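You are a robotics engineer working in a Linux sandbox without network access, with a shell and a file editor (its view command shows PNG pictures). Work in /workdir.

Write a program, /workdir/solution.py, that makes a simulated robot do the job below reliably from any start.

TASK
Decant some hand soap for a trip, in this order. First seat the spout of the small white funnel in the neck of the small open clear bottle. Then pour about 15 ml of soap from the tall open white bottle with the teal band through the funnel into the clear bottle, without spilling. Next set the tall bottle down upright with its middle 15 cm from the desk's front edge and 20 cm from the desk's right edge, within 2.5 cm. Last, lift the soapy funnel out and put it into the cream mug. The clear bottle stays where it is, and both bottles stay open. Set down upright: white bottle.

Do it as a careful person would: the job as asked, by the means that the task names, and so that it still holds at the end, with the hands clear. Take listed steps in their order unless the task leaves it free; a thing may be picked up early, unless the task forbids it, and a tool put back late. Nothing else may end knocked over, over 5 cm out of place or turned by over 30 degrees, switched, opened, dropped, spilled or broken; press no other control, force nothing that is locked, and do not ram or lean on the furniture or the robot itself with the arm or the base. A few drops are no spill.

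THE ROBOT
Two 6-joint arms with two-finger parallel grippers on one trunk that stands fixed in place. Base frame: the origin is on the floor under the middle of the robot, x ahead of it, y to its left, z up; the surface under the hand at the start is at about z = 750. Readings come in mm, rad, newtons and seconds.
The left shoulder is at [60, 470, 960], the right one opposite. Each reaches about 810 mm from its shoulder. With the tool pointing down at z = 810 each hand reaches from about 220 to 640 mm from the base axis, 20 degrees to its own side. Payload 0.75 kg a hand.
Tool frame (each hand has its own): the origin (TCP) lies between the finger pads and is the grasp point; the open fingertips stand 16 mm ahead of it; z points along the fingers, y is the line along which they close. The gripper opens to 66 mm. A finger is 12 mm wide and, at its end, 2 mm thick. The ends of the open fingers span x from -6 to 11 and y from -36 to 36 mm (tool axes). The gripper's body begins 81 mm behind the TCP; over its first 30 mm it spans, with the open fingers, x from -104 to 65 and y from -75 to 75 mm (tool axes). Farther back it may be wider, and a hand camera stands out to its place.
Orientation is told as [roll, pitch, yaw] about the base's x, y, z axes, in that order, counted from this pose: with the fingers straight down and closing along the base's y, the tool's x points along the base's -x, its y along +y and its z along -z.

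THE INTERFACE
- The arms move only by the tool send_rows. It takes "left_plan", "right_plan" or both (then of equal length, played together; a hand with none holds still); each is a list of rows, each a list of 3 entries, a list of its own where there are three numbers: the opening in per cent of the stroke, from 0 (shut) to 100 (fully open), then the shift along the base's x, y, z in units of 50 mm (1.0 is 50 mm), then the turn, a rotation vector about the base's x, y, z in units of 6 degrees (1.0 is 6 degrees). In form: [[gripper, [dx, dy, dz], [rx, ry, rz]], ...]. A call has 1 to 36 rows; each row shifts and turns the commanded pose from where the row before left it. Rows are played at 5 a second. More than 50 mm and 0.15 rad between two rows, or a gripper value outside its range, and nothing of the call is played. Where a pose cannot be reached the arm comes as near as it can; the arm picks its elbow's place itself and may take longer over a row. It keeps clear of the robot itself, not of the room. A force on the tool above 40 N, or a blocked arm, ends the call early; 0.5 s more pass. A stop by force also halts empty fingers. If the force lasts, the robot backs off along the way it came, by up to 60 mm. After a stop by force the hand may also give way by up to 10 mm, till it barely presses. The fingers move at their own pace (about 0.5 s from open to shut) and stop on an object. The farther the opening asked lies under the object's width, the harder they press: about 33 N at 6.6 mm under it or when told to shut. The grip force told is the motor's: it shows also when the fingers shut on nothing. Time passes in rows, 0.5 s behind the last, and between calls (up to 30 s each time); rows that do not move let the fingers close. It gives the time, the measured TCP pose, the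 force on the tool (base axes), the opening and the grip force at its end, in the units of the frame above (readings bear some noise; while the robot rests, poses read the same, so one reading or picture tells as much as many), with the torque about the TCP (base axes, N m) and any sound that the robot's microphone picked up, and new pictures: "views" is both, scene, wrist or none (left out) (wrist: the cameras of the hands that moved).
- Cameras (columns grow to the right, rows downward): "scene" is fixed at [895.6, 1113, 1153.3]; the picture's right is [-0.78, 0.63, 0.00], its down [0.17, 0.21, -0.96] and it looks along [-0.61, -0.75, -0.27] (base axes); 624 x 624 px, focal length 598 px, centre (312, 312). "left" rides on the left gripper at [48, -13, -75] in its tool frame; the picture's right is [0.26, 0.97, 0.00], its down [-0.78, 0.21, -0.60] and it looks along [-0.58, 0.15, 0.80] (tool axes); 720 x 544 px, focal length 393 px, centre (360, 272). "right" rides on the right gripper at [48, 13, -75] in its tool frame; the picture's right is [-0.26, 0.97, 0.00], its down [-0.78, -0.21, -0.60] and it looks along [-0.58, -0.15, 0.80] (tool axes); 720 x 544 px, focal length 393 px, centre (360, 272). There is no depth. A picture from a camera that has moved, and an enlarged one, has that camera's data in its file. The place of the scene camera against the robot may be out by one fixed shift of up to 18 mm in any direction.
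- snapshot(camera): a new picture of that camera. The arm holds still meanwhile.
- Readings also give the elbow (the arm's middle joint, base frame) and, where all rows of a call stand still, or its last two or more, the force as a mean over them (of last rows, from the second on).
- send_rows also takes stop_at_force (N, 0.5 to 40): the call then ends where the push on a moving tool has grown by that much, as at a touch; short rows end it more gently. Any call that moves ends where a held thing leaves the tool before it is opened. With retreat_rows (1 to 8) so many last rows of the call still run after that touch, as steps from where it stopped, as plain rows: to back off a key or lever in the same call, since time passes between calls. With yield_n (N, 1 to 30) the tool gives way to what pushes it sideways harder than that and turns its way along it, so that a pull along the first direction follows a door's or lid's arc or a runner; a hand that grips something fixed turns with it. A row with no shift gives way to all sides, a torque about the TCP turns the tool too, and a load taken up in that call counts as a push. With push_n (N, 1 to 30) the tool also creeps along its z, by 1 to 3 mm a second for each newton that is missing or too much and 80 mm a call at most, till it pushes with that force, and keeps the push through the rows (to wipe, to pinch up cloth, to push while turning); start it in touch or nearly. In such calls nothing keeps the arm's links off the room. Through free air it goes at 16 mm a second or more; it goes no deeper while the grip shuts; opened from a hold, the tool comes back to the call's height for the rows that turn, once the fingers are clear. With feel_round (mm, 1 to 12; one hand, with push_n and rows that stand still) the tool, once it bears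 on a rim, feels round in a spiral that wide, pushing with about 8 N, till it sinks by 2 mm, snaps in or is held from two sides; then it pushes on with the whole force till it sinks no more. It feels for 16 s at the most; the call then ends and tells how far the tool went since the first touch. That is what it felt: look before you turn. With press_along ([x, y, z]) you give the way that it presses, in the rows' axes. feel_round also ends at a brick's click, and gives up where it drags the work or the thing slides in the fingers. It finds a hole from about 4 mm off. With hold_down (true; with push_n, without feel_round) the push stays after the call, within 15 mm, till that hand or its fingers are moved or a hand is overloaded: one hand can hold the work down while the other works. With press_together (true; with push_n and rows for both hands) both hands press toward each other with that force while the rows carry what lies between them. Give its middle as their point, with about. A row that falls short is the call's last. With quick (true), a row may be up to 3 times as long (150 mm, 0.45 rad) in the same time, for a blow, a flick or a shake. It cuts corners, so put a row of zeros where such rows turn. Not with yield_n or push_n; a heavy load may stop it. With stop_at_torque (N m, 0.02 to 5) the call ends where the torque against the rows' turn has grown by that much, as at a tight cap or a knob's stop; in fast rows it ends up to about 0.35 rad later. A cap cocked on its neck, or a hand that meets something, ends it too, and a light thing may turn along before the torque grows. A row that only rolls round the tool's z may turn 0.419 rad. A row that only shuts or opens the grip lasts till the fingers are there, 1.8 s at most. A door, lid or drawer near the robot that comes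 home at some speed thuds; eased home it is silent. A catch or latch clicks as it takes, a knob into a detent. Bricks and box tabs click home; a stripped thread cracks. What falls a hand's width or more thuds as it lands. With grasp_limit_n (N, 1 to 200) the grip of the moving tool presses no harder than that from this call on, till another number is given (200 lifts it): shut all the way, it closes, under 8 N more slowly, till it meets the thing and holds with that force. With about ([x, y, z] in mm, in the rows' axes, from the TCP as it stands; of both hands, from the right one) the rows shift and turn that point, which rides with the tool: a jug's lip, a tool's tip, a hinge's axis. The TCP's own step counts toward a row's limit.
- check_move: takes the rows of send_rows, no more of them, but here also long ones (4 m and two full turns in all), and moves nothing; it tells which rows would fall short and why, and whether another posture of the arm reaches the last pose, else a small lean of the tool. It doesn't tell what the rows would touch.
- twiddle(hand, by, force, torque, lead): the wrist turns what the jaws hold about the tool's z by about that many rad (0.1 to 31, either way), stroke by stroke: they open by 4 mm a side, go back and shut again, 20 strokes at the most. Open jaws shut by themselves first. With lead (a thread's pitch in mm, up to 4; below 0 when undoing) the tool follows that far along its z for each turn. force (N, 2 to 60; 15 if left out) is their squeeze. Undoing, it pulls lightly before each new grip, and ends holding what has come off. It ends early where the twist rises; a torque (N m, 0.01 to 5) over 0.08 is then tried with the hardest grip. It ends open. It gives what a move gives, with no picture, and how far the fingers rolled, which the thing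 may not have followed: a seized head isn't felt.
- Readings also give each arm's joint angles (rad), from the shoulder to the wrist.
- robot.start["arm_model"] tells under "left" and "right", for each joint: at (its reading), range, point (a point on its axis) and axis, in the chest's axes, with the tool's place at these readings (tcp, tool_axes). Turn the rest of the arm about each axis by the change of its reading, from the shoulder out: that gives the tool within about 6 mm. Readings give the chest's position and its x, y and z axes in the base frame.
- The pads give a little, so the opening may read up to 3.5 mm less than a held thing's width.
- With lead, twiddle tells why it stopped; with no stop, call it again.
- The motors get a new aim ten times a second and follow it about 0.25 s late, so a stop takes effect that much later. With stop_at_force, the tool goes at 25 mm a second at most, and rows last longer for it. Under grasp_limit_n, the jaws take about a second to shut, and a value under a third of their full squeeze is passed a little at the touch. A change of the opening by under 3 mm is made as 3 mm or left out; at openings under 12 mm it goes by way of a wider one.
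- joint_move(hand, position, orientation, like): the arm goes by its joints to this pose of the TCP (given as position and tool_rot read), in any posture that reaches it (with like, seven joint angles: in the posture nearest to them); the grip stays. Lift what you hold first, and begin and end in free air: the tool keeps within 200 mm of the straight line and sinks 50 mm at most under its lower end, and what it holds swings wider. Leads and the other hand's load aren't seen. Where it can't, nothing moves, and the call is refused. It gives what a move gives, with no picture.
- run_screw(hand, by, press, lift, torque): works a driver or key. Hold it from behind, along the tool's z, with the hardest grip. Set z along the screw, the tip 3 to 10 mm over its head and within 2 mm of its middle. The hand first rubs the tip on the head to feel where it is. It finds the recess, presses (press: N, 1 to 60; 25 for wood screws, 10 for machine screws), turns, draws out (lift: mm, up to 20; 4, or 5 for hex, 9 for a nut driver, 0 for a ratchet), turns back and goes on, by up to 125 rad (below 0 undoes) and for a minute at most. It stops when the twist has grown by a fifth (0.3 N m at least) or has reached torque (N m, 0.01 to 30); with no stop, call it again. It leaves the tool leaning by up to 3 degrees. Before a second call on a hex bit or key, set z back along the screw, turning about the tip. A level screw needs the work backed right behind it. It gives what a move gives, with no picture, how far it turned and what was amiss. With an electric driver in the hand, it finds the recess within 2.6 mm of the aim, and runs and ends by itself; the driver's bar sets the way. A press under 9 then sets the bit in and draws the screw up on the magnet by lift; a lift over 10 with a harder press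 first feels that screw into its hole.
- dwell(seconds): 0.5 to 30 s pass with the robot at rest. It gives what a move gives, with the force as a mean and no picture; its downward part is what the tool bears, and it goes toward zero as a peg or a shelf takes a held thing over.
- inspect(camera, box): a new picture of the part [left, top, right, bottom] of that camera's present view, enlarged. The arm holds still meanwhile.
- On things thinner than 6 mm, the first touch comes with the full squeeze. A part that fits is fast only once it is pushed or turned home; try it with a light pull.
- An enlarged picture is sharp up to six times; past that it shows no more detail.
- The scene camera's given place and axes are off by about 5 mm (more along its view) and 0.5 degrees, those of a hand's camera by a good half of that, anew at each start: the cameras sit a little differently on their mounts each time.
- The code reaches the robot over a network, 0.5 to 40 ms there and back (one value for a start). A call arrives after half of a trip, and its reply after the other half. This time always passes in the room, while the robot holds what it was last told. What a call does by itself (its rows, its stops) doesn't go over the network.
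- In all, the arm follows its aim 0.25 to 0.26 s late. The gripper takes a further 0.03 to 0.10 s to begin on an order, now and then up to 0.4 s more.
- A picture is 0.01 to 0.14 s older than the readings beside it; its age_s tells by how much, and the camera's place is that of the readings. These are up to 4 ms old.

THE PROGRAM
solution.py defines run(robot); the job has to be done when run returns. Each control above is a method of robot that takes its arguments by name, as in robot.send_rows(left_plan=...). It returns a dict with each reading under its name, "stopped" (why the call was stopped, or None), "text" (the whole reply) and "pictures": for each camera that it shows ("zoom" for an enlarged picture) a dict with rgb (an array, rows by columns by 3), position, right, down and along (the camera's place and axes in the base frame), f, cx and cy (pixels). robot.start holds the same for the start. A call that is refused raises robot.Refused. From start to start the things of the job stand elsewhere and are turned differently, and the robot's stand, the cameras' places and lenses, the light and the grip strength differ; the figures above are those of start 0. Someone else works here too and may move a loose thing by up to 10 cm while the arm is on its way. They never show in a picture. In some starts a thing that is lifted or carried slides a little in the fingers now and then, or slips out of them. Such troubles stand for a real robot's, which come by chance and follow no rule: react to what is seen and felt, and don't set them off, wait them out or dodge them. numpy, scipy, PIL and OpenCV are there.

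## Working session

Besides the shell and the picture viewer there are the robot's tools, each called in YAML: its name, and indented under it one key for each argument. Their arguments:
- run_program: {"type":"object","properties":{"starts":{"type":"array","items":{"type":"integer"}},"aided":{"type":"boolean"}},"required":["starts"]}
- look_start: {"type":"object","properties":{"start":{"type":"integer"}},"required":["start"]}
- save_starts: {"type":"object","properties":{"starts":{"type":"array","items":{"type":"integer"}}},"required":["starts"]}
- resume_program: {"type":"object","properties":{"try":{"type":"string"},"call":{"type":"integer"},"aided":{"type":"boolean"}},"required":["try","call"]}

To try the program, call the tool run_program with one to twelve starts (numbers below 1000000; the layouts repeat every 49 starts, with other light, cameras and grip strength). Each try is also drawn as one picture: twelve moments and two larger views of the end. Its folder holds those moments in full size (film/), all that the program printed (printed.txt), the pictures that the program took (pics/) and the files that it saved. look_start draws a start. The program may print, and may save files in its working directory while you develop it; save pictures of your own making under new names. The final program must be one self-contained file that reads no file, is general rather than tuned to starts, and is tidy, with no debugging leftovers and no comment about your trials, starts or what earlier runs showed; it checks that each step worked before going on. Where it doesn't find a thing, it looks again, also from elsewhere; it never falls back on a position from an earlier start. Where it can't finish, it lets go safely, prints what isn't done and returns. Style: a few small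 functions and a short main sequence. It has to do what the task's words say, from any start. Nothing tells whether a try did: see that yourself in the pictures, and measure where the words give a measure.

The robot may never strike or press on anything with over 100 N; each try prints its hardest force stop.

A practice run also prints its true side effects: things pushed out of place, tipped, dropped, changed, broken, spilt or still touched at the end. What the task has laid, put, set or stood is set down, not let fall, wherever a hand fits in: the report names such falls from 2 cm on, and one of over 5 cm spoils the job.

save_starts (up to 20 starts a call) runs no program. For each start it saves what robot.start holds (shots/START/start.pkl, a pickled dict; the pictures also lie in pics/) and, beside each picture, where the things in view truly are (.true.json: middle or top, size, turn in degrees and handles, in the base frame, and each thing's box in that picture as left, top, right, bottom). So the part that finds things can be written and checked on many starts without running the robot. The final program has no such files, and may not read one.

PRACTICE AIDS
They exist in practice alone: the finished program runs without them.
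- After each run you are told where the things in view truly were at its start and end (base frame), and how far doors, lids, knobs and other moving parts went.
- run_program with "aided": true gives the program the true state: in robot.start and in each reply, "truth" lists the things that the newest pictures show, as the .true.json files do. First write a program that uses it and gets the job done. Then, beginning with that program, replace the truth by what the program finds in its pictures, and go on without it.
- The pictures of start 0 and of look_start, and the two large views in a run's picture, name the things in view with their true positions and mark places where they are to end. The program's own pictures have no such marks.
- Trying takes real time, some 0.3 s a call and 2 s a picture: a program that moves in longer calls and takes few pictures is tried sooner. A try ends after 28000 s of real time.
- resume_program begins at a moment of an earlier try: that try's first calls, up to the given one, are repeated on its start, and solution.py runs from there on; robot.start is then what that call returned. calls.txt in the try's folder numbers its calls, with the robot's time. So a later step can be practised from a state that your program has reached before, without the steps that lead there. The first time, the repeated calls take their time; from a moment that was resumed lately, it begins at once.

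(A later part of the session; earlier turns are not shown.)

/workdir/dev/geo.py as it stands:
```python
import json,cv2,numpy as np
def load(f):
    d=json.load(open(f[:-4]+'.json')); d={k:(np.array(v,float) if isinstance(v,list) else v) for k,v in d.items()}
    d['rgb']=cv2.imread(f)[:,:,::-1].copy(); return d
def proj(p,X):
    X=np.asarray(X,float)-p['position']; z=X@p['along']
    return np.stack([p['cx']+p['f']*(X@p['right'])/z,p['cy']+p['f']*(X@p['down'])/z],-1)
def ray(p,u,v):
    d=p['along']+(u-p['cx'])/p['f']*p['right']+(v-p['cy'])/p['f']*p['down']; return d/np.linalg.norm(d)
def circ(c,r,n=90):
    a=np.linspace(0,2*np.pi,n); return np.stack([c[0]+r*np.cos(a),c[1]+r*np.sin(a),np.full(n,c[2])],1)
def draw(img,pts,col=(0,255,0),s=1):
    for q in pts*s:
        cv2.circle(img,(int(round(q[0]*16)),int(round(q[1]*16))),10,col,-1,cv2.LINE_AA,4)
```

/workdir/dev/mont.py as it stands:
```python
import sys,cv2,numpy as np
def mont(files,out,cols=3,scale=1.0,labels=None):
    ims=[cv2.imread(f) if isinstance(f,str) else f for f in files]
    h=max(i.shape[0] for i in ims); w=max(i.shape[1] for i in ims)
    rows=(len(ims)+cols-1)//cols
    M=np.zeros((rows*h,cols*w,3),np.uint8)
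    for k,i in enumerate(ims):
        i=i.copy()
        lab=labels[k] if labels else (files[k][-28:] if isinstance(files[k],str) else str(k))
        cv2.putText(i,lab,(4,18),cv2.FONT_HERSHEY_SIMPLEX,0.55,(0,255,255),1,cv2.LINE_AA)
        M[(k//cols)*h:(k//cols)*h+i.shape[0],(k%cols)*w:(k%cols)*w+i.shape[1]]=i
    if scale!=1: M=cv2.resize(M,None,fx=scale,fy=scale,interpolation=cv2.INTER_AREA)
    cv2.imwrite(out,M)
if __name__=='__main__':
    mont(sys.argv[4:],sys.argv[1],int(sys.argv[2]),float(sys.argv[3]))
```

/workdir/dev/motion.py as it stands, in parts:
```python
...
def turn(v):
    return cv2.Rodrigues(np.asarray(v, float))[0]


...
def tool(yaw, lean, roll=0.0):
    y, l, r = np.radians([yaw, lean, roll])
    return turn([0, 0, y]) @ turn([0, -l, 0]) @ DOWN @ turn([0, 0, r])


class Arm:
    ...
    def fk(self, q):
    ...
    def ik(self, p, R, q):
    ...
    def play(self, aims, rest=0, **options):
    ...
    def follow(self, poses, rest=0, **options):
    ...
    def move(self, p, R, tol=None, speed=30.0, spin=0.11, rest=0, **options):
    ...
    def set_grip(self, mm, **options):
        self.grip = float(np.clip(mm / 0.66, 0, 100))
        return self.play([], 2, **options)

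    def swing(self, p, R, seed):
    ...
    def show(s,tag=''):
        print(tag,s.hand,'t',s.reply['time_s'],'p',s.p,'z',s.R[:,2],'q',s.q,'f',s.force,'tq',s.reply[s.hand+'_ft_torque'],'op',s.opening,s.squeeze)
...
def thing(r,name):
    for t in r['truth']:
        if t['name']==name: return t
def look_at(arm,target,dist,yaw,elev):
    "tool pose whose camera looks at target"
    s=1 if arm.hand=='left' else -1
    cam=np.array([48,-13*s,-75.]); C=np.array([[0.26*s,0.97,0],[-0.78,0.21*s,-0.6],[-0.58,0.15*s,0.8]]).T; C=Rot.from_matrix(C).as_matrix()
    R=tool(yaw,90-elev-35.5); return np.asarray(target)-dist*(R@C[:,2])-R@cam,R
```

```bash
cd /workdir; head -40 runs/006_start1/printed.txt | cut -c1-200; ls runs/006_start1/pics/*.png | xargs -n1 basename | tr '\n' ' '; cd runs/006_start1/pics; python3 ../../../dev/mont.py ../../../dev/m.png 3 0.8 001_right.png 002_left.png 003_right.png 007_left.png 011_right.png 012_left.png
```

```text
   settle 0 [-1.87  2.5  -2.74] 1.33 [ -6.    2.2   2.   20.9  16.8 -15. ]
   settle 1 [ 0.63 -0.9   1.36] 0.56 [ -3.5   3.9 -11.    9.8  12.3 -15.4]
   settle 2 [ 0.53  0.3  -2.94] 0.11 [-2.5  3.7  5.3  6.6 -7.6 -8.4]
   settle 3 [-0.97  0.3  -2.04] 0.25 [ 3.9  0.1  6.5 -7.8 -7.   8.3]
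   settle 4 [ 0.13 -0.7   1.26] 0.17 [ 0.9 -0.4 -3.2 -1.5  1.   0.6]
 left t 6.9 p [289.9  35.4 965.1] z [ 0.13 -0.47 -0.87] q [ 1.03  0.19  1.73  0.2   0.74 -0.4 ] f [  7.  -11.4   2.6] tq [0.3, 0.26, -0.07] op 66.0 0.0
swing right t 12.0 p [ 309.6 -124.7 1009.9] z [ 0.92  0.34 -0.18] q [ 1.34  0.04  2.31  1.27 -1.03  2.38] f [2.3 0.1 6.1] tq [-0.1, 0.21, 0.37] op 66.0 0.1
e: [2.3, 0.1, 6.1]
right_ft_torque: [-0.1, 0.21, 0.37]
right_opening: 66.0
right_finger_force: 0.1
right_joint angles: [1.34, 0.042, 0.0, 2.311, 1.271, -1.035, 2.379]
right_elbow: [76.0, -400.0, 1257.0]
chest position: [0.1, 0.1, 960.0]
chest axes: [[1.0, 0.0, 0.0], [0.0, 1.0, 0.0], [0.0, 0.0, 1.0]]
   settle 0 [ 0.96 -2.63  7.8 ] 0.88 [ -5.1 -36.6   6.5  12.6  20.5 -44.1]
   settle 1 [ 0.86 -2.73  7.4 ] 0.93 [ -4.7 -34.6   7.   11.7  18.2 -43.1]
   settle 2 [ 0.76 -2.93  7.3 ] 0.98 [ -4.9 -35.6   8.3  10.8  19.4 -43.1]
   settle 3 [ 0.96 -3.23  7.  ] 1.0 [ -5.4 -34.6   8.7  10.8  18.6 -42.5]
   settle 4 [ 0.96 -3.33  6.8 ] 1.02 [ -5.9 -34.4   9.6   9.   18.7 -41.4]
pre right t 16.8 p [ 300.5 -131.9  928.2] z [ 0.93  0.33 -0.18] q [ 1.37  0.28  2.39  1.15 -1.17  2.69] f [0.9 0.7 6. ] tq [-0.09, 0.35, 0.06] op 66.0 0.1
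   settle 0 [ -2.75  -5.78 -12.84] 1.54 [ 1.8 16.5 18.2  4.1  2.9 26.1]
   settle 1 [ 0.95  2.42 -3.44] 0.62 [ -0.8  11.7 -10.9   2.5   6.2  -8.9]
   settle 2 [ 0.65  1.62 -0.44] 0.15 [-0.2  3.4 -7.3  3.2  3.9 -5.6]
   settle 3 [-1.55 -0.18  0.66] 0.32 [ 2.2 -5.1  5.9 -3.7  1.2  3. ]
   settle 4 [ 1.05 -2.08  2.36] 0.53 [-3.7 -5.6  5.  -3.6 -5.6  6.1]
at right t 22.3 p [ 350.4 -110.6  923.2] z [ 0.93  0.34 -0.17] q [ 1.22  0.37  2.26  1.02 -1.1   2.71] f [ -3.1 -10.5   5.4] tq [-0.03, -0.08, -0.03] op 66.0 0.0
shut right t 23.7 p [ 349.9 -109.7  922.9] z [ 0.93  0.34 -0.17] q [ 1.23  0.37  2.26  1.02 -1.09  2.7 ] f [ -2.3 -10.8   4.5] tq [-0.03, -0.2, 0.07] op 27.3 33.5
{'name': 'soap refill bottle', 'centre': [356.0, -108.0, 840.0], 'size': [70.0, 70.0, 180.0], 'yaw': 47.0, 'tilt': 0, 'foot_top_z': [750.0, 930.0]}
   settle 0 [ 2.   2.4 -7. ] 1.31 [  0.7  23.4 -19.9  20.8   4.3 -18.3]
   settle 1 [ 0.3 -0.3  1.4] 0.34 [-3.3 -6.3  3.2 -6.4  5.6  3.8]
   settle 2 [-1.5  0.5  1.5] 0.24 [ 3.5 -6.6  1.8  2.8  3.6 -2.9]
   settle 3 [ 0.8 -0.6  2.3] 0.14 [-3.6 -7.2  1.8 -3.4  3.7 -2.5]
   settle 4 [ 0.1 -0.3  2.4] 0.84 [-0.2 -3.5  1.8 -4.4 -6.  13. ]
lift right t 29.0 p [ 349.4 -110.7  940.7] z [ 0.93  0.33 -0.18] q [ 1.23  0.31  2.26  1.06 -1.06  2.63] f [ -2.3 -11.6   1.7] tq [0.05, -0.25, -0.02] op 27.3 33.0
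{'name': 'soap refill bottle', 'centre': [356.0, -111.0, 857.0], 'size': [70.0, 70.0, 180.0], 'yaw': 47.0, 'tilt': 1, 'foot_top_z': [767.0, 948.0]}
tilt 15 right t 31.5 p [ 349.9 -111.1  955.2] z [ 0.94  0.29 -0.17] q [ 1.25  0.28  2.23  1.15 -1.07  2.29] f [  4.2  13.4 -12.4] tq [0.21, -0.25, -0.24] op 27.3 33.1
{'name': 'soap refill bottle', 'centre': [363.0, -131.0, 875.0], 'size': [70.0, 70.0, 180.0], 'yaw': 46.0, 'tilt': 15, 'foot_top_z': [776.0, 974.0]}
tilt 30 right t 34.0 p [ 349.7 -111.3  955.9] z [ 0.96  0.25 -0.14] q [ 1.26  0.31  2.21  1.17 -1.13  2.04] f [ -4.6 -11.6   2.5] tq [0.22, -0.31, -0.08] op 27.3 32.9
{'name': 'soap refill bottle', 'centre': [370.0, -149.0, 884.0], 'size': [70.0, 70.0, 180.0], 'yaw': 44.0, 'tilt': 30, 'foot_top_z': [782.0, 985.0]}
000_left.png 000_right.png 000_scene.png 017_right.png 018_left.png 026_right.png 027_left.png 030_right.png 038_right.png 039_left.png 042_right.png 046_right.png 054_right.png 057_right.png 058_left.png 066_right.png [ WARN:0@0.015] global loadsave.cpp:275 findDecoder imread_('001_right.png'): can't open/read file: check file path/integrity
[ WARN:0@0.015] global loadsave.cpp:275 findDecoder imread_('002_left.png'): can't open/read file: check file path/integrity
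[ WARN:0@0.015] global loadsave.cpp:275 findDecoder imread_('003_right.png'): can't open/read file: check file path/integrity
[ WARN:0@0.015] global loadsave.cpp:275 findDecoder imread_('007_left.png'): can't open/read file: check file path/integrity
[ WARN:0@0.015] global loadsave.cpp:275 findDecoder imread_('011_right.png'): can't open/read file: check file path/integrity
[ WARN:0@0.015] global loadsave.cpp:275 findDecoder imread_('012_left.png'): can't open/read file: check file path/integrity
Traceback (most recent call last):
  File "/workdir/runs/006_start1/pics/../../../dev/mont.py", line 15, in <module>
    mont(sys.argv[4:],sys.argv[1],int(sys.argv[2]),float(sys.argv[3]))
    ~~~~^^^^^^^^^^^^^^^^^^^^^^^^^^^^^^^^^^^^^^^^^^^^^^^^^^^^^^^^^^^^^^
  File "/workdir/runs/006_start1/pics/../../../dev/mont.py", line 4, in mont
    h=max(i.shape[0] for i in ims); w=max(i.shape[1] for i in ims)
  File "/workdir/runs/006_start1/pics/../../../dev/mont.py", line 4, in <genexpr>
    h=max(i.shape[0] for i in ims); w=max(i.shape[1] for i in ims)
          ^^^^^^^
AttributeError: 'NoneType' object has no attribute 'shape'
```

View /workdir/dev/m.png

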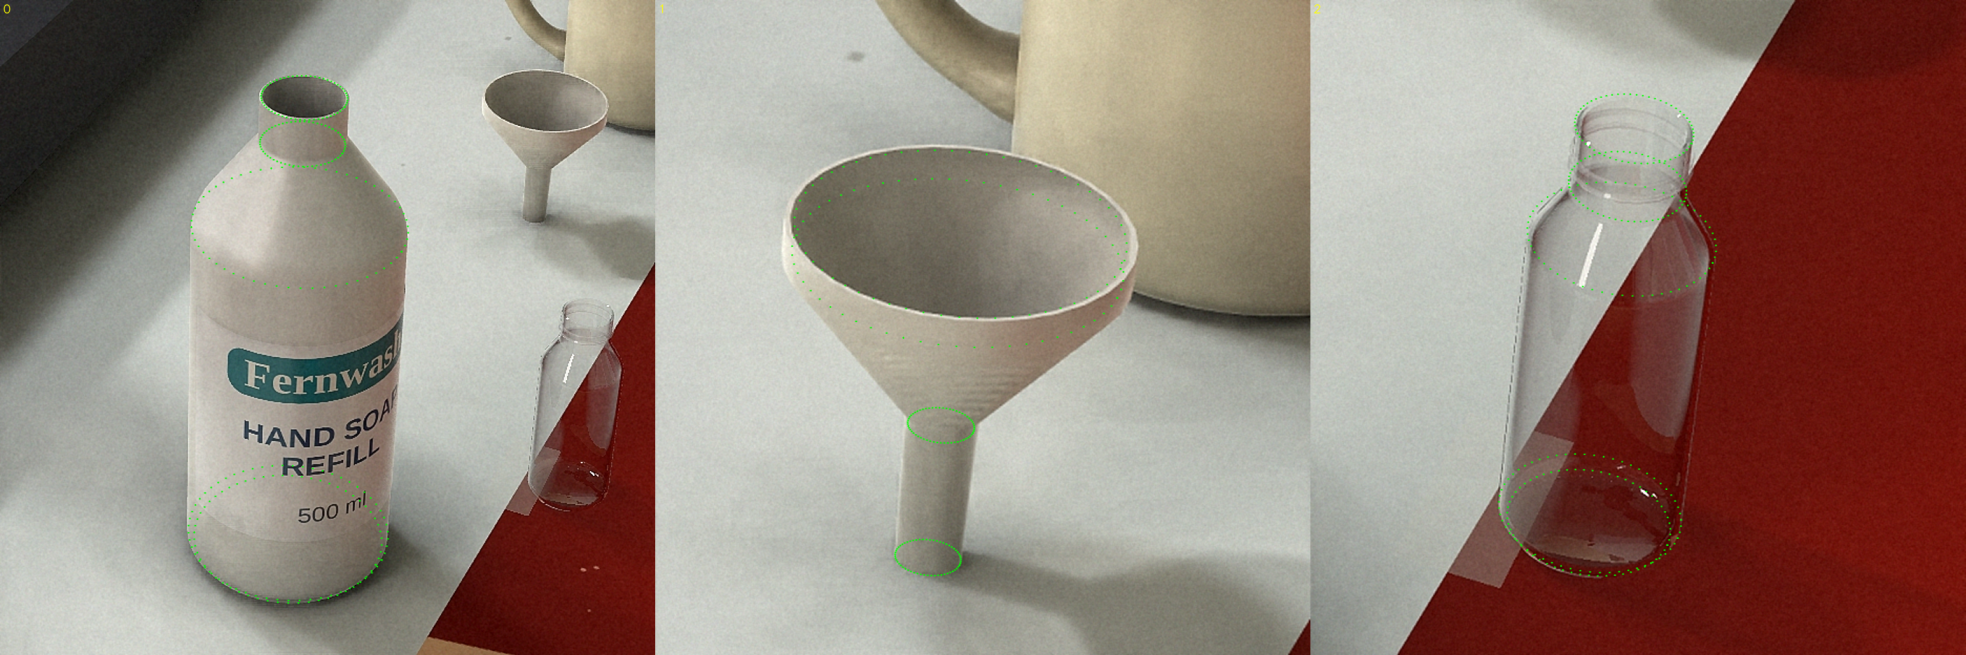

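```bash
cd /workdir/runs/006_start1/pics; python3 ../../../dev/mont.py ../../../dev/m.png 3 0.75 017_right.png 018_left.png 030_right.png 039_left.png 057_right.png 058_left.png
```

```text
(no output)
```

View /workdir/dev/m.png

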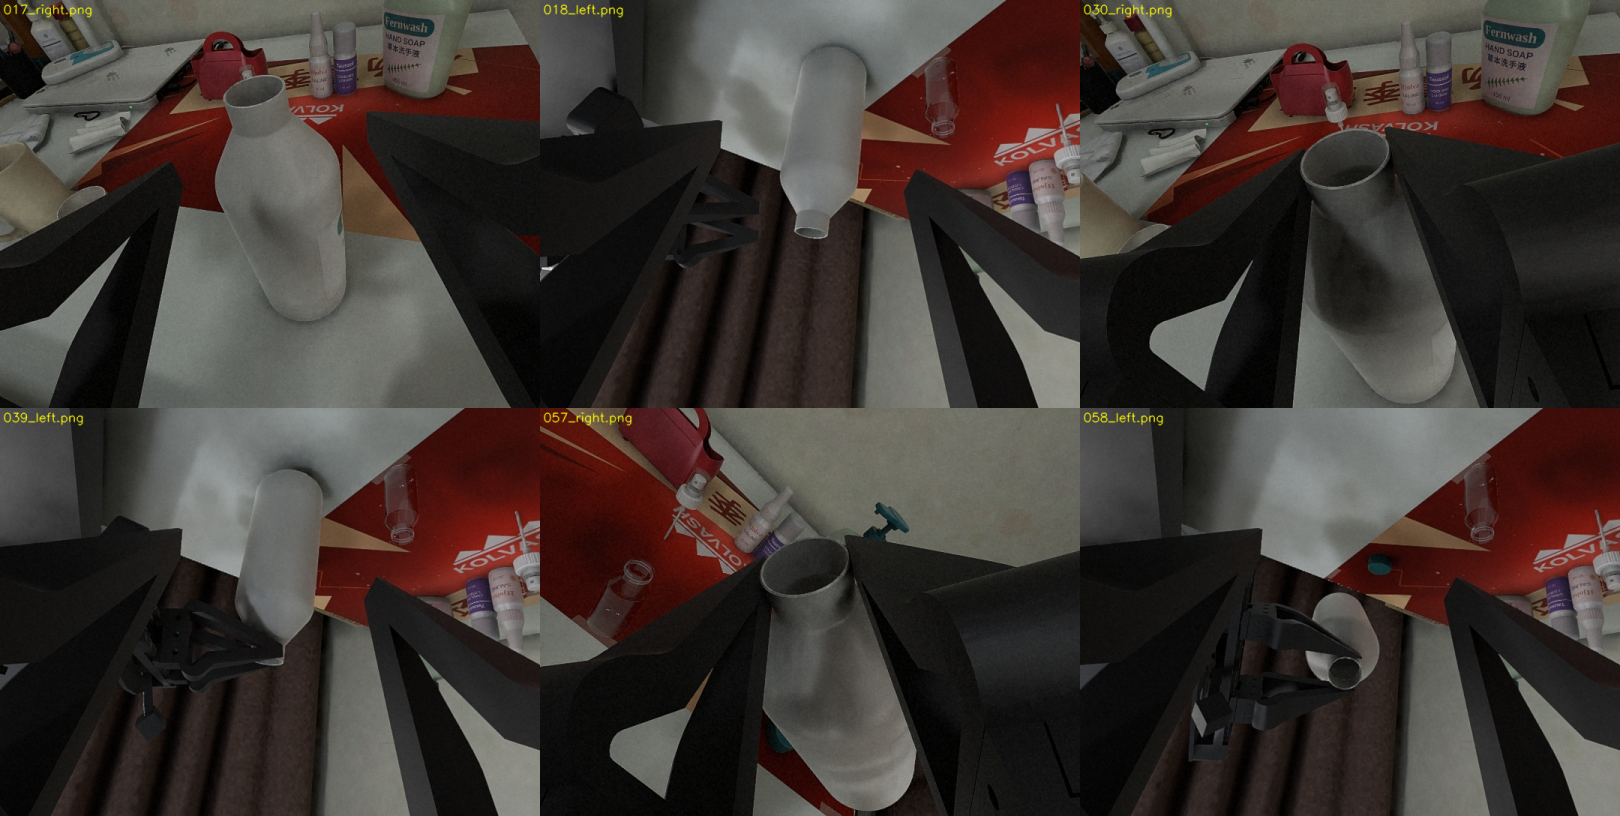

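```bash
cd /workdir; cat > dev/t5.py <<'E'
import sys,glob; sys.path.insert(0,'dev')
from geo import *; from kin import *
from scipy.optimize import least_squares
from scipy.sparse import lil_matrix
np.set_printoptions(precision=1,suppress=True,linewidth=200)
files=sorted(glob.glob('runs/005_start1/pics/*_right.png'))[:15]
P=[load(f) for f in files]
sift=cv2.SIFT_create(3000,contrastThreshold=0.02)
def feats(p):
    g=cv2.cvtColor(p['rgb'],cv2.COLOR_RGB2GRAY); g=cv2.normalize(cv2.GaussianBlur(g,(0,0),0.7),None,0,255,cv2.NORM_MINMAX)
    k,d=sift.detectAndCompute(g,None); return np.array([q.pt for q in k])+0.25,d
F=[feats(p) for p in P]; print([len(f[0]) for f in F])
def rays(p,uv): 
    d=np.c_[(uv-[p['cx'],p['cy']])/p['f'],np.ones(len(uv))]; d/=np.linalg.norm(d,axis=1)[:,None]; return d
M=[]
for i in range(len(P)):
  for j in range(i):
    m=cv2.BFMatcher().knnMatch(F[i][1],F[j][1],k=2); m=[a for a,b in m if a.distance<0.7*b.distance]
    a=F[i][0][[x.queryIdx for x in m]];b=F[j][0][[x.trainIdx for x in m]]
    if len(a)<20: continue
    ok=np.linalg.norm(a-b,axis=1)>4; a=a[ok];b=b[ok]
    K=np.array([[393.2,0,360],[0,393.2,272],[0,0,1]])
    E,inl=cv2.findEssentialMat(a,b,K,cv2.RANSAC,0.999,1.0); inl=inl.ravel()>0
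    if inl.sum()>20: M.append((i,j,rays(P[i],a[inl]),rays(P[j],b[inl])))
print(len(M),sum(len(m[2]) for m in M))
C=[Rot.from_matrix(np.array([p['right'],p['down'],p['along']]).T).as_matrix() for p in P]; T=[p['position'] for p in P]
def epi(Cs,Ts):
    o=[]
    for i,j,a,b in M:
        A=a@Cs[i].T;B=b@Cs[j].T;t=Ts[i]-Ts[j];t=t/np.linalg.norm(t)
        na=np.cross(t,A);nb=np.cross(t,B)
        o.append(393*np.sum(na*B,1)/np.sqrt(np.sum(na**2,1)+np.sum(nb**2,1)))
    return np.concatenate(o)
st=pickle.load(open('shots/1/start.pkl','rb')); K=Kin(st,'right')
p0=P[0]; _,R0,_,_=K.fk(np.array(st['right_joint angles'])[J6]); HC=R0.T@C[0]; ht=R0.T@(T[0]-np.array(st['right_position'])); print('hand-eye',ht)
log=[l for l in pickle.load(open('runs/005_start1/log.pkl','rb')) if l['hand']=='right']
Q=[]
for c,t in zip(C,T):
    R=c@HC.T; p=t-R@ht; l=min(log,key=lambda l:np.linalg.norm(l['p']-p)); Q.append(K.ik(p,R,l['q'][J6]))
def model(x,use):
    x=x*use; Cs=[];Ts=[]
    for q in Q:
        p,R,J,_=K.fk(q+x[:6]); p=p+R@x[9:12]; R=R@rv(x[6:9]); Cs.append(R@HC); Ts.append(p+R@ht)
    return Cs,Ts
sig=np.r_[[0.03]*6,[0.04]*3,[5]*3]
for name,use in (('none',[0]*12),('tool',[0]*6+[1]*6),('joints',[1]*6+[0]*6),('both',[1]*12)):
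    use=np.array(use)
    r=least_squares(lambda x:np.r_[epi(*model(x,use)),3*x/sig],np.zeros(12),loss='soft_l1',x_scale=sig)
    print(name,np.median(abs(r.fun[:-12])).round(3),np.degrees(r.x[:9]),r.x[9:])
Cs0,Ts0=model(r.x,use); n=len(P)
def free(x):
    x=x.reshape(n,6); return [rv(v[:3])@c for v,c in zip(x,Cs0)],[t+v[3:] for v,t in zip(x,Ts0)]
s6=np.tile([.01]*3+[3]*3,n)
r=least_squares(lambda x:np.r_[epi(*free(x)),x/s6],np.zeros(6*n),loss='soft_l1',x_scale=s6,max_nfev=15)
print('free',np.median(abs(r.fun[:-6*n])).round(3)); x=r.x.reshape(n,6)
for v,q in zip(x,Q): print(np.degrees(v[:3]).round(2),v[3:],np.degrees(q).round())
E
time python3 dev/t5.py
```

```text
[1382, 993, 1899, 1268, 1117, 1543, 1845, 1497, 1798, 1531, 1185, 1425, 1107, 1221, 1134]
88 6872
hand-eye [ 48.4  12.9 -74.7]
none 1.083 [0. 0. 0. 0. 0. 0. 0. 0. 0.] [0. 0. 0.]
tool 0.388 [ 0.   0.   0.   0.   0.   0.   0.4  0.  -1.5] [-2.3  1.9  0.8]
joints 0.354 [ 0.  -0.1 -0.7  0.3  0.3 -1.9  0.   0.   0. ] [0. 0. 0.]
both 0.208 [-0.  -0.1 -0.   0.3 -0.1 -0.5  0.4 -0.1 -1.1] [-1.3  1.8  1.4]
free 0.193
[ 0.1 -0.1  0.1] [-1.9  0.1  0.1] [52. 17. 72. -0. 91. 52.]
[-0.1 -0.1 -0.1] [-1.1  0.5 -0.5] [ 34.   2. 106. -12.  50.  61.]
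[-0.2 -0.4 -0.2] [-1.7  1.9 -1.4] [ 30.   5.  94.  14.  60. -71.]
[-0.2  0.7  0.1] [5.6 0.4 2.7] [ 26.  -0. 101.  -3.  53.  11.]
[-0.1  0.  -0.1] [-0.2  0.4  0.1] [ 37.  -0. 105.  -7.  58.  35.]
[ 0.2 -0.   0.1] [ 0.4 -2.4 -0.7] [ 26.   3.  89.  12.  72. -23.]
[-0.1  0.1 -0.1] [0.9 0.3 0.7] [ 28.  10.  89.   5.  71. -34.]
[-0.  -0.6 -0. ] [-3.9  0.3 -2.2] [39. 10. 81. -2. 77. -3.]
[ 0.2  0.2 -0. ] [ 1.7 -1.9  0.5] [ 31.  16.  77.  -0.  91. -14.]
[-0.1  0.1  0.2] [ 0.5 -1.4  1.1] [ 47.  -4. 104. -13.  56.  -6.]
[-0.2 -0.6 -0.4] [-3.7  4.2 -4.1] [ 30.   9.  86.   0.  89. -56.]
[0.2 0.3 0.1] [ 2.2 -2.4  1.6] [30.  9. 90.  1. 81.  4.]
[-0.   0.1  0.1] [-0.1  0.1  1.2] [46.  6. 94. -9. 67. 66.]
[ 0.1 -0.   0. ] [-0.4 -0.1  0.4] [41.  8. 88. -3. 68. 50.]
[ 0.1  0.2 -0.1] [ 1.5 -0.2  0.5] [29. 14. 76.  2. 78. 17.]
real	0m22.352s
user	0m28.845s
sys	0m0.448s
```

```bash
cd /workdir; sed -i 's/^PLAY = .*/PLAY = np.array([1.0, 11.0, 5.0, 0.5, 0.5, 0.5]) \/ 1000/' dev/motion.py; cat > dev/e3.py <<'E'
def tr(r,n):
    t=thing(r,n); return None if t is None else (t['centre'],t.get('tilt'),{k:v for k,v in t.items() if k not in ('name','centre','size','yaw','tilt','foot_top_z','box')})
def run(robot):
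    global DEBUG
    R=Arm(robot,'right'); L=Arm(robot,'left'); st=robot.start
    B=np.array(thing(st,'soap refill bottle')['centre']); B[2]=750
    F=np.array(thing(st,'small funnel')['centre']); F[2]=750
    C=np.array(thing(st,'travel spray bottle')['centre']); C[2]=750
    R.move(np.array([300,-260,1080.]),tool(30,10))
    DEBUG=True
    T=tool(-25,35); g=F+[0,0,55]-T[:,2]*6
    L.move(g-T[:,2]*90+[0,0,40],T); L.move(g-T[:,2]*40,T,tol=1); robot.snapshot(camera='left')
    L.move(g,T,tol=0.8,speed=10); r=robot.snapshot(camera='left'); print(tr(r,'small funnel'))
    L.set_grip(0,grasp_limit_n=12); L.play([],3); L.show('shut'); r=robot.snapshot(camera='left'); print(tr(r,'small funnel'))
    L.move(L.p+[0,0,95],T,speed=15); L.show('lift'); r=robot.snapshot(camera='left'); print(tr(r,'small funnel'))
    T=tool(-50,35)
    L.move(C+[0,0,78+55+14]-T[:,2]*6,T,tol=1)
    for h in (12,6,3):
        r=robot.snapshot(camera='left'); f=np.array(thing(r,'small funnel')['centre']); print(tr(r,'small funnel'))
        L.move(L.p+(C+[0,0,78+29+h]-f),T,tol=0.8,speed=5)
    r=robot.snapshot(camera='left');print(tr(r,'small funnel'))
    robot.inspect(camera='left',box=[260,20,460,220])
    DEBUG=False
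    p=L.p.copy()
    for dz in (10,20,28):
        L.move(p-[0,0,dz],T,speed=3); L.show('down'); r=robot.snapshot(camera='left');print(tr(r,'small funnel'),tr(r,'travel spray bottle'))
    L.set_grip(56); L.set_grip(66); r=robot.snapshot(camera='left');print(tr(r,'small funnel'),tr(r,'travel spray bottle'))
    L.move(L.p-T[:,2]*80,T,speed=15)
    L.move(*look_at(L,C+[0,0,80],200,-65,30),tol=2); r=robot.snapshot(camera='left');print(tr(r,'small funnel'),tr(r,'travel spray bottle'))
    T=tool(20,80,180); fw=np.array([np.cos(.35),np.sin(.35),0])
    neck=B+[0,0,170]
    R.swing(neck-fw*50+[0,0,90],T,[1.1,.3,2.3,.9,-1,2.8]); R.show('swing')
    R.move(neck-fw*45+[0,0,10],T,tol=2); R.show('pre')
    R.move(neck-T[:,2]*8,T,tol=1,speed=10); R.show('at')
    R.set_grip(0); R.show('shut'); r=robot.snapshot(camera='right'); print(tr(r,'soap refill bottle'))
    lf=np.array([-fw[1],fw[0],0]); lip0=B+[0,0,180]+lf*13; off=R.R.T@(lip0-R.p)
    R.move(R.p+[0,0,20],T,speed=5)
    def pose(lip,a):
        M=turn(-fw*np.radians(a))@T; return lip-M@off,M
    R.move(*pose(C-lf*45+[0,0,205],0),speed=15)
    R.follow([pose(C-lf*(45-40*s)+[0,0,205-50*s],55*s) for s in np.linspace(0,1,25)])
    R.move(*pose(C-lf*5+[0,0,150],55),tol=1.5); r=robot.snapshot(camera='right'); print(tr(r,'soap refill bottle'))
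    robot.snapshot(camera='left')
    pickle.dump(dict(off=off,C=C),open('state.pkl','wb')); print('off',off)
E
cat dev/motion.py dev/e3.py > solution.py
cat > dev/last.sh <<'E'
#!/bin/bash
ls -d /workdir/runs/* | tail -${1:-1}
E
chmod +x dev/last.sh
```

```text
(no output)
```

run_program:
  starts: [1]
  aided: true

```text
start 1: the program ran to its end; ended at 104 s after 80 calls; force stops 0; side effects: refill tipped; refill is still touched; picture: runs/007_start1/film.png
truly, at the start (base frame, mm): small funnel middle [372.0, 129.0, 779.0], turned 49.0 degrees; travel spray bottle middle [437.0, -39.0, 789.0], turned -177.0 degrees; soap refill bottle middle [356.0, -108.0, 840.0], turned 47.0 degrees; desk front top [270.0, 280.0, 750.0], turned -90.0 degrees; mug middle [369.0, 252.0, 797.0], turned -177.0 degrees; refill cap middle [450.0, -230.0, 759.0], turned -90.0 degrees; clear sprayer hood middle [570.0, 1.0, 836.0], turned -90.0 degrees; sprayer button middle [570.0, 1.0, 837.0], slid to -0.0 (shut 0.0, open 4.0); sprayer top middle [570.0, 1.0, 790.0], turned -90.0 degrees; hand soap pump middle [676.0, -186.0, 937.0], slid to -0.0 (shut 0.0, open 13.0); hand soap bottle collar middle [684.0, -193.0, 836.0], turned -132.0 degrees; pointed cap middle [677.0, -65.0, 841.0], turned -90.0 degrees; right desk drawer middle [340.0, -3.0, 649.0], slid to 0.0 (shut 0.0, open 350.0); round cap middle [683.0, -99.0, 829.0], turned -82.0 degrees; crumpled tissue middle [572.0, 319.0, 757.0], its own corners [[505.0, 332.0, 760.0], [558.0, 255.0, 758.0], [638.0, 299.0, 756.0], [603.0, 386.0, 755.0]], 74% lying open; hand soap bottle middle [684.0, -193.0, 828.0], turned -132.0 degrees
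truly, at the end (base frame, mm): small funnel middle [374.0, 118.0, 765.0], turned 27.0 degrees; travel spray bottle middle [437.0, -39.0, 789.0], turned -177.0 degrees; soap refill bottle middle [466.0, -121.0, 860.0], turned 37.0 degrees; mug middle [369.0, 252.0, 797.0], turned -177.0 degrees; clear sprayer hood middle [570.0, 1.0, 836.0], turned -90.0 degrees; sprayer button middle [570.0, 1.0, 837.0], slid to -0.0 (shut 0.0, open 4.0); sprayer top middle [570.0, 1.0, 790.0], turned -90.0 degrees; refill cap middle [450.0, -230.0, 759.0], turned -90.0 degrees; pointed cap middle [677.0, -65.0, 841.0], turned -90.0 degrees; right desk drawer middle [340.0, -3.0, 649.0], slid to 0.0 (shut 0.0, open 350.0); round cap middle [683.0, -99.0, 829.0], turned -82.0 degrees; saline bottle middle [677.0, -65.0, 787.0], turned -90.0 degrees; hand soap pump middle [676.0, -186.0, 937.0], slid to -0.0 (shut 0.0, open 13.0); cooling lotion bottle middle [683.0, -99.0, 788.0], turned -82.0 degrees; hand soap bottle collar middle [684.0, -193.0, 836.0], turned -132.0 degrees; hand soap bottle middle [684.0, -193.0, 828.0], turned -132.0 degrees
truly, parts that move: sprayer button slides from 0 (shut) to 4 (open) mm: -0 at the start, -0 to -0 on the way, -0 at the end; hand soap pump slides from 0 (shut) to 13 (open) mm: -0 at the start, -0 to -0 on the way, -0 at the end; right desk drawer slides from 0 (shut) to 350 (open) mm: 0 at the start, 0 to 0 on the way, 0 at the end
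  0.2 -13.2   0.    4.7 -15.7  -5.6]
   settle 4 [-55.8  83.1 -64.7] 1.99 [ -0.1  47.9   0.    0.2 -13.8  -1.2]
([374.0, 118.0, 765.0], 69, {})
   settle 0 [-95.8 156.9 -72. ] 1.89 [ 0.1 -0.6 -0.  -4.4 -5.7  0.9]
   settle 1 [-97.1 156.8 -71.5] 2.01 [ 0.4 -1.9 -0.   0.4 -2.6 -1.4]
   settle 2 [-97.6 157.  -73.4] 1.98 [ 0.9  0.2 -0.  -0.  -1.3 -0.9]
   settle 3 [-97.7 157.1 -74.9] 1.9 [ 0.8  1.8 -0.   0.6 -0.3 -1.1]
   settle 4 [-97.2 158.1 -73.1] 1.9 [-1.  -0.9 -0.   2.9  2.   0.8]
([374.0, 118.0, 765.0], 69, {})
   settle 0 [-88.7 158.5 -76.9] 3.58 [  -2.4 -298.4  600.    -7.8 -334.4   32.2]
   settle 1 [-123.4  215.1 -117.8] 2.79 [  -0.1 -579.8 1200.   -11.2 -616.8   54.8]
   settle 2 [-244.7  428.9 -209.2] 5.84 [   -7.  -1204.1  2400.     -9.7 -1210.3    59.6]
   settle 3 [-301.5  533.2 -262.4] 7.02 [  -26.9 -1494.1  3000.   -116.9 -1519.    148.7]
   settle 4 [-302.   535.3 -262.7] 7.28 [  -29.7 -1496.1  3000.    -69.1 -1526.7    87.4]
([374.0, 118.0, 765.0], 69, {})
down left t 67.0 p [ 339.3 -129.3 1063.2] z [ 0.25 -0.53 -0.81] q [ 1.14  0.88  0.27 -0.    1.36  0.13] f [-5.1 11.6 -2.1] tq [-0.33, -0.15, 0.02] op 0.3 0.0
([374.0, 118.0, 765.0], 69, {}) ([437.0, -39.0, 789.0], 0, {})
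down left t 67.9 p [ 338.7 -129.4 1061.7] z [ 0.25 -0.53 -0.81] q [ 1.14  0.89  0.26 -0.    1.37  0.12] f [-2.2  7.2  0. ] tq [-0.34, -0.02, -0.03] op 0.3 0.0
([374.0, 118.0, 765.0], 69, {}) ([437.0, -39.0, 789.0], 0, {})
down left t 70.2 p [ 328.2 -119.5 1036.4] z [ 0.26 -0.49 -0.83] q [ 1.16  0.72  0.67 -0.05  1.17  0.11] f [-2.7  7.5 -0.8] tq [0.21, 0.18, 0.0] op 0.3 0.0
([374.0, 118.0, 765.0], 69, {}) ([437.0, -39.0, 789.0], 0, {})
([374.0, 118.0, 765.0], 69, {}) ([437.0, -39.0, 789.0], 0, {})
([374.0, 118.0, 765.0], 69, {}) ([437.0, -39.0, 789.0], 0, {})
swing right t 84.9 p [ 309.6 -124.4 1009.4] z [ 0.92  0.34 -0.18] q [ 1.34  0.05  2.31  1.27 -1.04  2.39] f [2.  1.5 6.5] tq [-0.09, 0.15, 0.39] op 66.0 0.0
pre right t 87.5 p [ 313.9 -123.6  929.3] z [ 0.92  0.34 -0.17] q [ 1.33  0.3   2.35  1.11 -1.14  2.69] f [  1.6   0.8 -11.4] tq [0.03, -0.03, 0.12] op 66.0 0.1
at right t 92.6 p [ 347.7 -111.2  921.4] z [ 0.92  0.34 -0.18] q [ 1.23  0.37  2.27  1.03 -1.09  2.7 ] f [ 2.8  3.3 -9.9] tq [-0.12, 0.27, 0.18] op 66.0 0.1
shut right t 93.7 p [ 347.5 -111.2  921.6] z [ 0.92  0.34 -0.18] q [ 1.23  0.36  2.27  1.03 -1.09  2.71] f [ 0.8 -0.2 -4.2] tq [0.05, -0.04, 0.08] op 27.3 33.2
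([356.0, -109.0, 840.0], 0, {})
([466.0, -121.0, 860.0], 55, {})
off [  9.82 -13.16   7.41]
```

```bash
cd /workdir/runs/007_start1; head -24 printed.txt | cut -c1-170; cd pics; python3 ../../../dev/mont.py ../../../dev/m.png 4 0.6 $(ls *_left.png | sed -n 2,5p)
```

```text
   settle 0 [-4.19 -0.35  5.52] 1.22 [  6.7 -23.3  19.8 -30.9 -11.1  33.6]
   settle 1 [-1.79  0.75 -3.78] 0.7 [ -0.4   5.2   8.1 -19.6 -11.7  11.7]
   settle 2 [ 0.41  1.35 -2.08] 0.58 [-1.5  5.3 -2.4 11.5  5.1 -8.5]
   settle 3 [ 0.11  0.45 -1.98] 0.57 [  0.8   6.4  -4.9  14.2   7.4 -11.9]
   settle 4 [ 0.71 -0.05 -0.48] 0.48 [ -0.1   3.3  -4.2   6.5   4.6 -13.6]
   settle 0 [ 0.62 -2.25  4.59] 0.89 [  1.2  -9.2   0.6 -16.5  -3.1  20.2]
   settle 1 [ 0.22 -0.65  0.49] 0.16 [-0.8 -0.5 -1.6  4.9 -2.5 -5.6]
   settle 2 [ 0.52  0.25 -0.21] 0.19 [-3.   0.2  0.9 -4.8 -5.   1.1]
([374.0, 118.0, 765.0], 69, {})
shut left t 16.9 p [369.3 132.  808.6] z [ 0.52 -0.24 -0.82] q [ 0.95  0.41  2.08 -1.23  0.31  1.65] f [-0.5  2.4  2. ] tq [-0.27, 0.16, -0.26] op 0.3 0.0
([374.0, 118.0, 765.0], 69, {})
lift left t 18.8 p [367.5 131.2 899.3] z [ 0.51 -0.24 -0.83] q [ 0.96  0.19  2.02 -0.64  0.48  1.02] f [ 0.6  2.4 -8.4] tq [-0.34, -0.11, -0.21] op 0.3 0.1
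([374.0, 118.0, 765.0], 69, {})
   settle 0 [-2.99  1.56  0.19] 0.84 [ -1.2  -7.6   9.6  19.5   5.5 -11. ]
   settle 1 [ 0.21 -0.24 -0.51] 0.29 [-0.5  3.9 -7.3  3.   8.  -4. ]
([374.0, 118.0, 765.0], 69, {})
   settle 0 [-52.6  83.4 -23.7] 2.03 [  0.4  -7.7   0.  -15.7 -10.9  24.3]
   settle 1 [-55.9  83.9 -54.4] 1.65 [   1.1  127.6 -190.2   -3.5  115.3   -1.6]
   settle 2 [-55.5  80.9 -25.4] 2.04 [  0.3   2.4 -19.2   6.1  22.5  -5. ]
   settle 3 [-55.1  80.3 -19.2] 2.77 [  0.2 -13.2   0.    4.7 -15.7  -5.6]
   settle 4 [-55.8  83.1 -64.7] 1.99 [ -0.1  47.9   0.    0.2 -13.8  -1.2]
([374.0, 118.0, 765.0], 69, {})
   settle 0 [-95.8 156.9 -72. ] 1.89 [ 0.1 -0.6 -0.  -4.4 -5.7  0.9]
   settle 1 [-97.1 156.8 -71.5] 2.01 [ 0.4 -1.9 -0.   0.4 -2.6 -1.4]
```

View /workdir/dev/m.png

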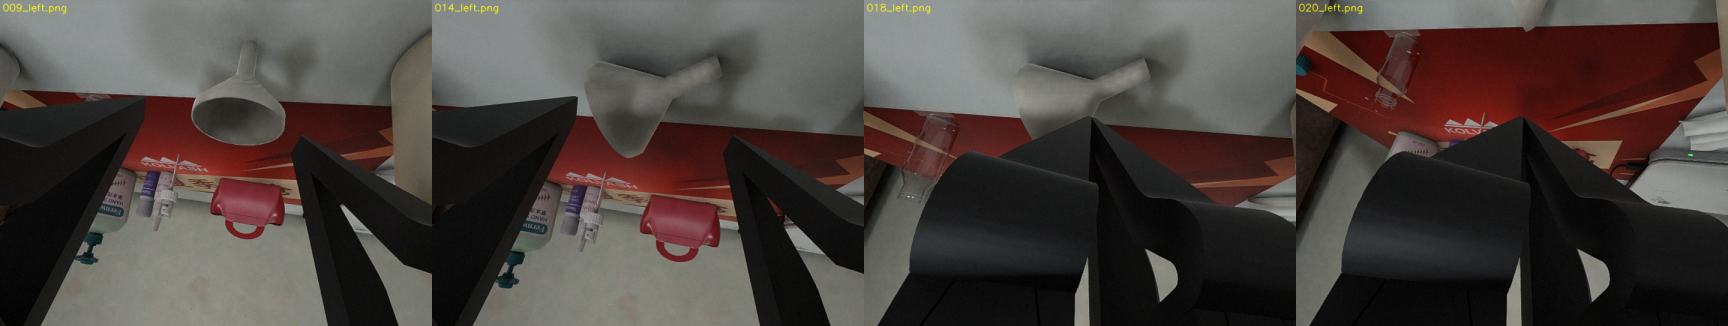

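```bash
cd /workdir; cat > dev/vision.py <<'E'
import numpy as np, cv2
from collections import namedtuple
UP = np.array([0.0, 0.0, 1.0])
Shape = namedtuple('Shape', 'profile rims')
FUNNEL = Shape([(5, 0), (5, 24), (25.5, 53), (25.5, 58)], [(25.5, 58), (24.5, 58)])
TALL = Shape([(33, 0), (35, 3), (35, 132), (13.5, 163), (13.5, 180)], [(13.5, 180), (12.5, 180)])
CLEAR = Shape([(13, 0), (14.3, 2), (14.3, 57), (9, 67), (9, 78)], [(9, 78), (8, 78)])
MUG = Shape([(36, 0), (39, 4), (39, 95)], [(39, 95), (35, 95)])


def unit(v):
    return v / np.linalg.norm(v, axis=-1, keepdims=True)


class View:
    def __init__(self, pic, eye, axes):
        self.rgb, self.eye, self.axes = pic['rgb'], eye, axes
        self.f, self.centre = pic['f'], np.array([pic['cx'], pic['cy']]) - 0.5
        self.light = np.log(cv2.GaussianBlur(self.rgb.astype(np.float32), (0, 0), 0.8) + 12)
        self.free = np.ones(self.rgb.shape[:2], np.float32)

    def project(self, points):
        c = (points - self.eye) @ self.axes
        return self.centre + self.f * c[..., :2] / np.maximum(c[..., 2:], 1.0)

    def rays(self, pixels):
        d = (np.asarray(pixels, float) - self.centre) / self.f
        return unit(np.concatenate([d, np.ones_like(d[..., :1])], -1) @ self.axes.T)

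    def on_level(self, pixels, z):
        d = self.rays(pixels)
        return self.eye + d * ((z - self.eye[2]) / d[..., 2:])


def sample(image, pixels):
    flat = pixels.reshape(-1, pixels.shape[-2], 2).astype(np.float32)
    out = cv2.remap(image, flat[..., 0], flat[..., 1], cv2.INTER_LINEAR)
    return out.reshape(pixels.shape[:-1] + image.shape[2:])


def inside(shape, points):
    r, z = np.array(shape.profile, float).T
    return np.hypot(points[..., 0], points[..., 1]) < np.interp(points[..., 2], z, r, left=0, right=0) - 0.15


def frame(axis):
    x = unit(np.cross([0.0, 1.0, 0.01], axis))
    return np.column_stack([x, np.cross(axis, x), axis])


def outline(shape, eye, step):
    """Points and tangents of the visible edges of an upright shape at the origin, seen from eye."""
    def circle(r, z):
        a = np.linspace(0, 2 * np.pi, max(16, int(2 * np.pi * r / step)), endpoint=False)
        return np.c_[r * np.cos(a), r * np.sin(a), np.full_like(a, z)], np.c_[-np.sin(a), np.cos(a), 0 * a]
    parts = [circle(r, z) for r, z in shape.profile[:-1]]
    for (r0, z0), (r1, z1) in zip(shape.profile, shape.profile[1:]):
        c = (r0 + (r0 - r1) / (z1 - z0) * (z0 - eye[2])) / max(np.hypot(*eye[:2]), 1e-6)
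        for a in np.arctan2(eye[1], eye[0]) + np.array([-1, 1]) * np.arccos(c) if abs(c) < 1 else []:
            p0, p1 = np.array([r0 * np.cos(a), r0 * np.sin(a), z0]), np.array([r1 * np.cos(a), r1 * np.sin(a), z1])
            n = int(np.linalg.norm(p1 - p0) / step) + 1
            parts.append((p0 + np.outer((np.arange(n) + 0.5) / n, p1 - p0), np.tile(unit(p1 - p0), (n, 1))))
    points, tangents = (np.vstack(x) for x in zip(*parts))
    reach = np.geomspace(0.6, 200, 30)
    line = points[:, None] + unit(eye - points)[:, None] * np.r_[-reach, reach][:, None]
    keep = ~inside(shape, line).any(1)
    parts = [(points[keep], tangents[keep])] + [circle(r, z) for r, z in shape.rims]
    return tuple(np.vstack(x) for x in zip(*parts))


def edge_scan(view, shape, foot, axis, reach, step):
    """Edge strength along the normals of the outline, and how the outline moves with the pose."""
    M = frame(axis)
    local, tangents = outline(shape, (view.eye - foot) @ M, step)
    points = foot + local @ M.T
    pixels = view.project(points)
    along = unit(view.project(points + 0.1 * tangents @ M.T) - pixels)
    normal = along[:, ::-1] * [1, -1]
    shift = np.stack([np.sum((view.project(points + e) - pixels) * normal, 1) * 10 for e in 0.1 * M.T], 1)
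    tilt = shift[:, :2] * (local[:, 2:] - shape.profile[-1][1]) - shift[:, 2:] * local[:, :2]
    half = int(reach * view.f / np.linalg.norm(view.eye - foot) * 1.5) + 4
    scan = pixels[:, None] + normal[:, None] * np.arange(-half, half + 0.1, 0.5)[:, None]
    light = np.mean([sample(view.light, scan + along[:, None] * s) for s in (-2, -1, 0, 1, 2)], 0)
    slope = np.sqrt(np.mean(np.gradient(light, 0.5, axis=1) ** 2, -1))
    return slope, sample(view.free, scan) > 0.99, np.c_[shift @ M.T, tilt] * 2, pixels
E
cat > dev/t6.py <<'E'
import sys,glob; sys.path.insert(0,'dev')
from vision import *; import geo; from mont import mont
from scipy.spatial.transform import Rotation as Rot
np.set_printoptions(precision=1,suppress=True,linewidth=200)
def view(f):
    p=geo.load(f); return View(p,p['position'],Rot.from_matrix(np.array([p['right'],p['down'],p['along']]).T).as_matrix())
ims=[]
for f,shapes in (('runs/007_start1/pics/009_left.png',[(FUNNEL,(372,129,750))]),('runs/006_start1/pics/018_left.png',[(CLEAR,(437,-39,750)),(TALL,(356,-108,750))]),('shots/1/pics/000_left.png',[(CLEAR,(437,-39,750)),(FUNNEL,(372,129,750)),(MUG,(388,253,750))])):
    v=view(f); im=np.clip(v.rgb[:,:,::-1]*1.4,0,255).astype(np.uint8)
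    for s,ft in shapes:
        sl,ok,J,px=edge_scan(v,s,np.array(ft,float),UP,5,2); geo.draw(im,px)
    ims.append(im)
    g=np.sqrt(np.mean(cv2.Sobel(v.light,cv2.CV_32F,1,0)**2+cv2.Sobel(v.light,cv2.CV_32F,0,1)**2,-1))/8
    ims.append(cv2.cvtColor((255*g/(g+0.02)).astype(np.uint8),cv2.COLOR_GRAY2BGR)); print(np.median(g))
mont(ims[::2]+ims[1::2],'dev/m.png',3,0.8)
E
python3 dev/t6.py
```

```text
0.010989749
0.019173492
0.013101251
```

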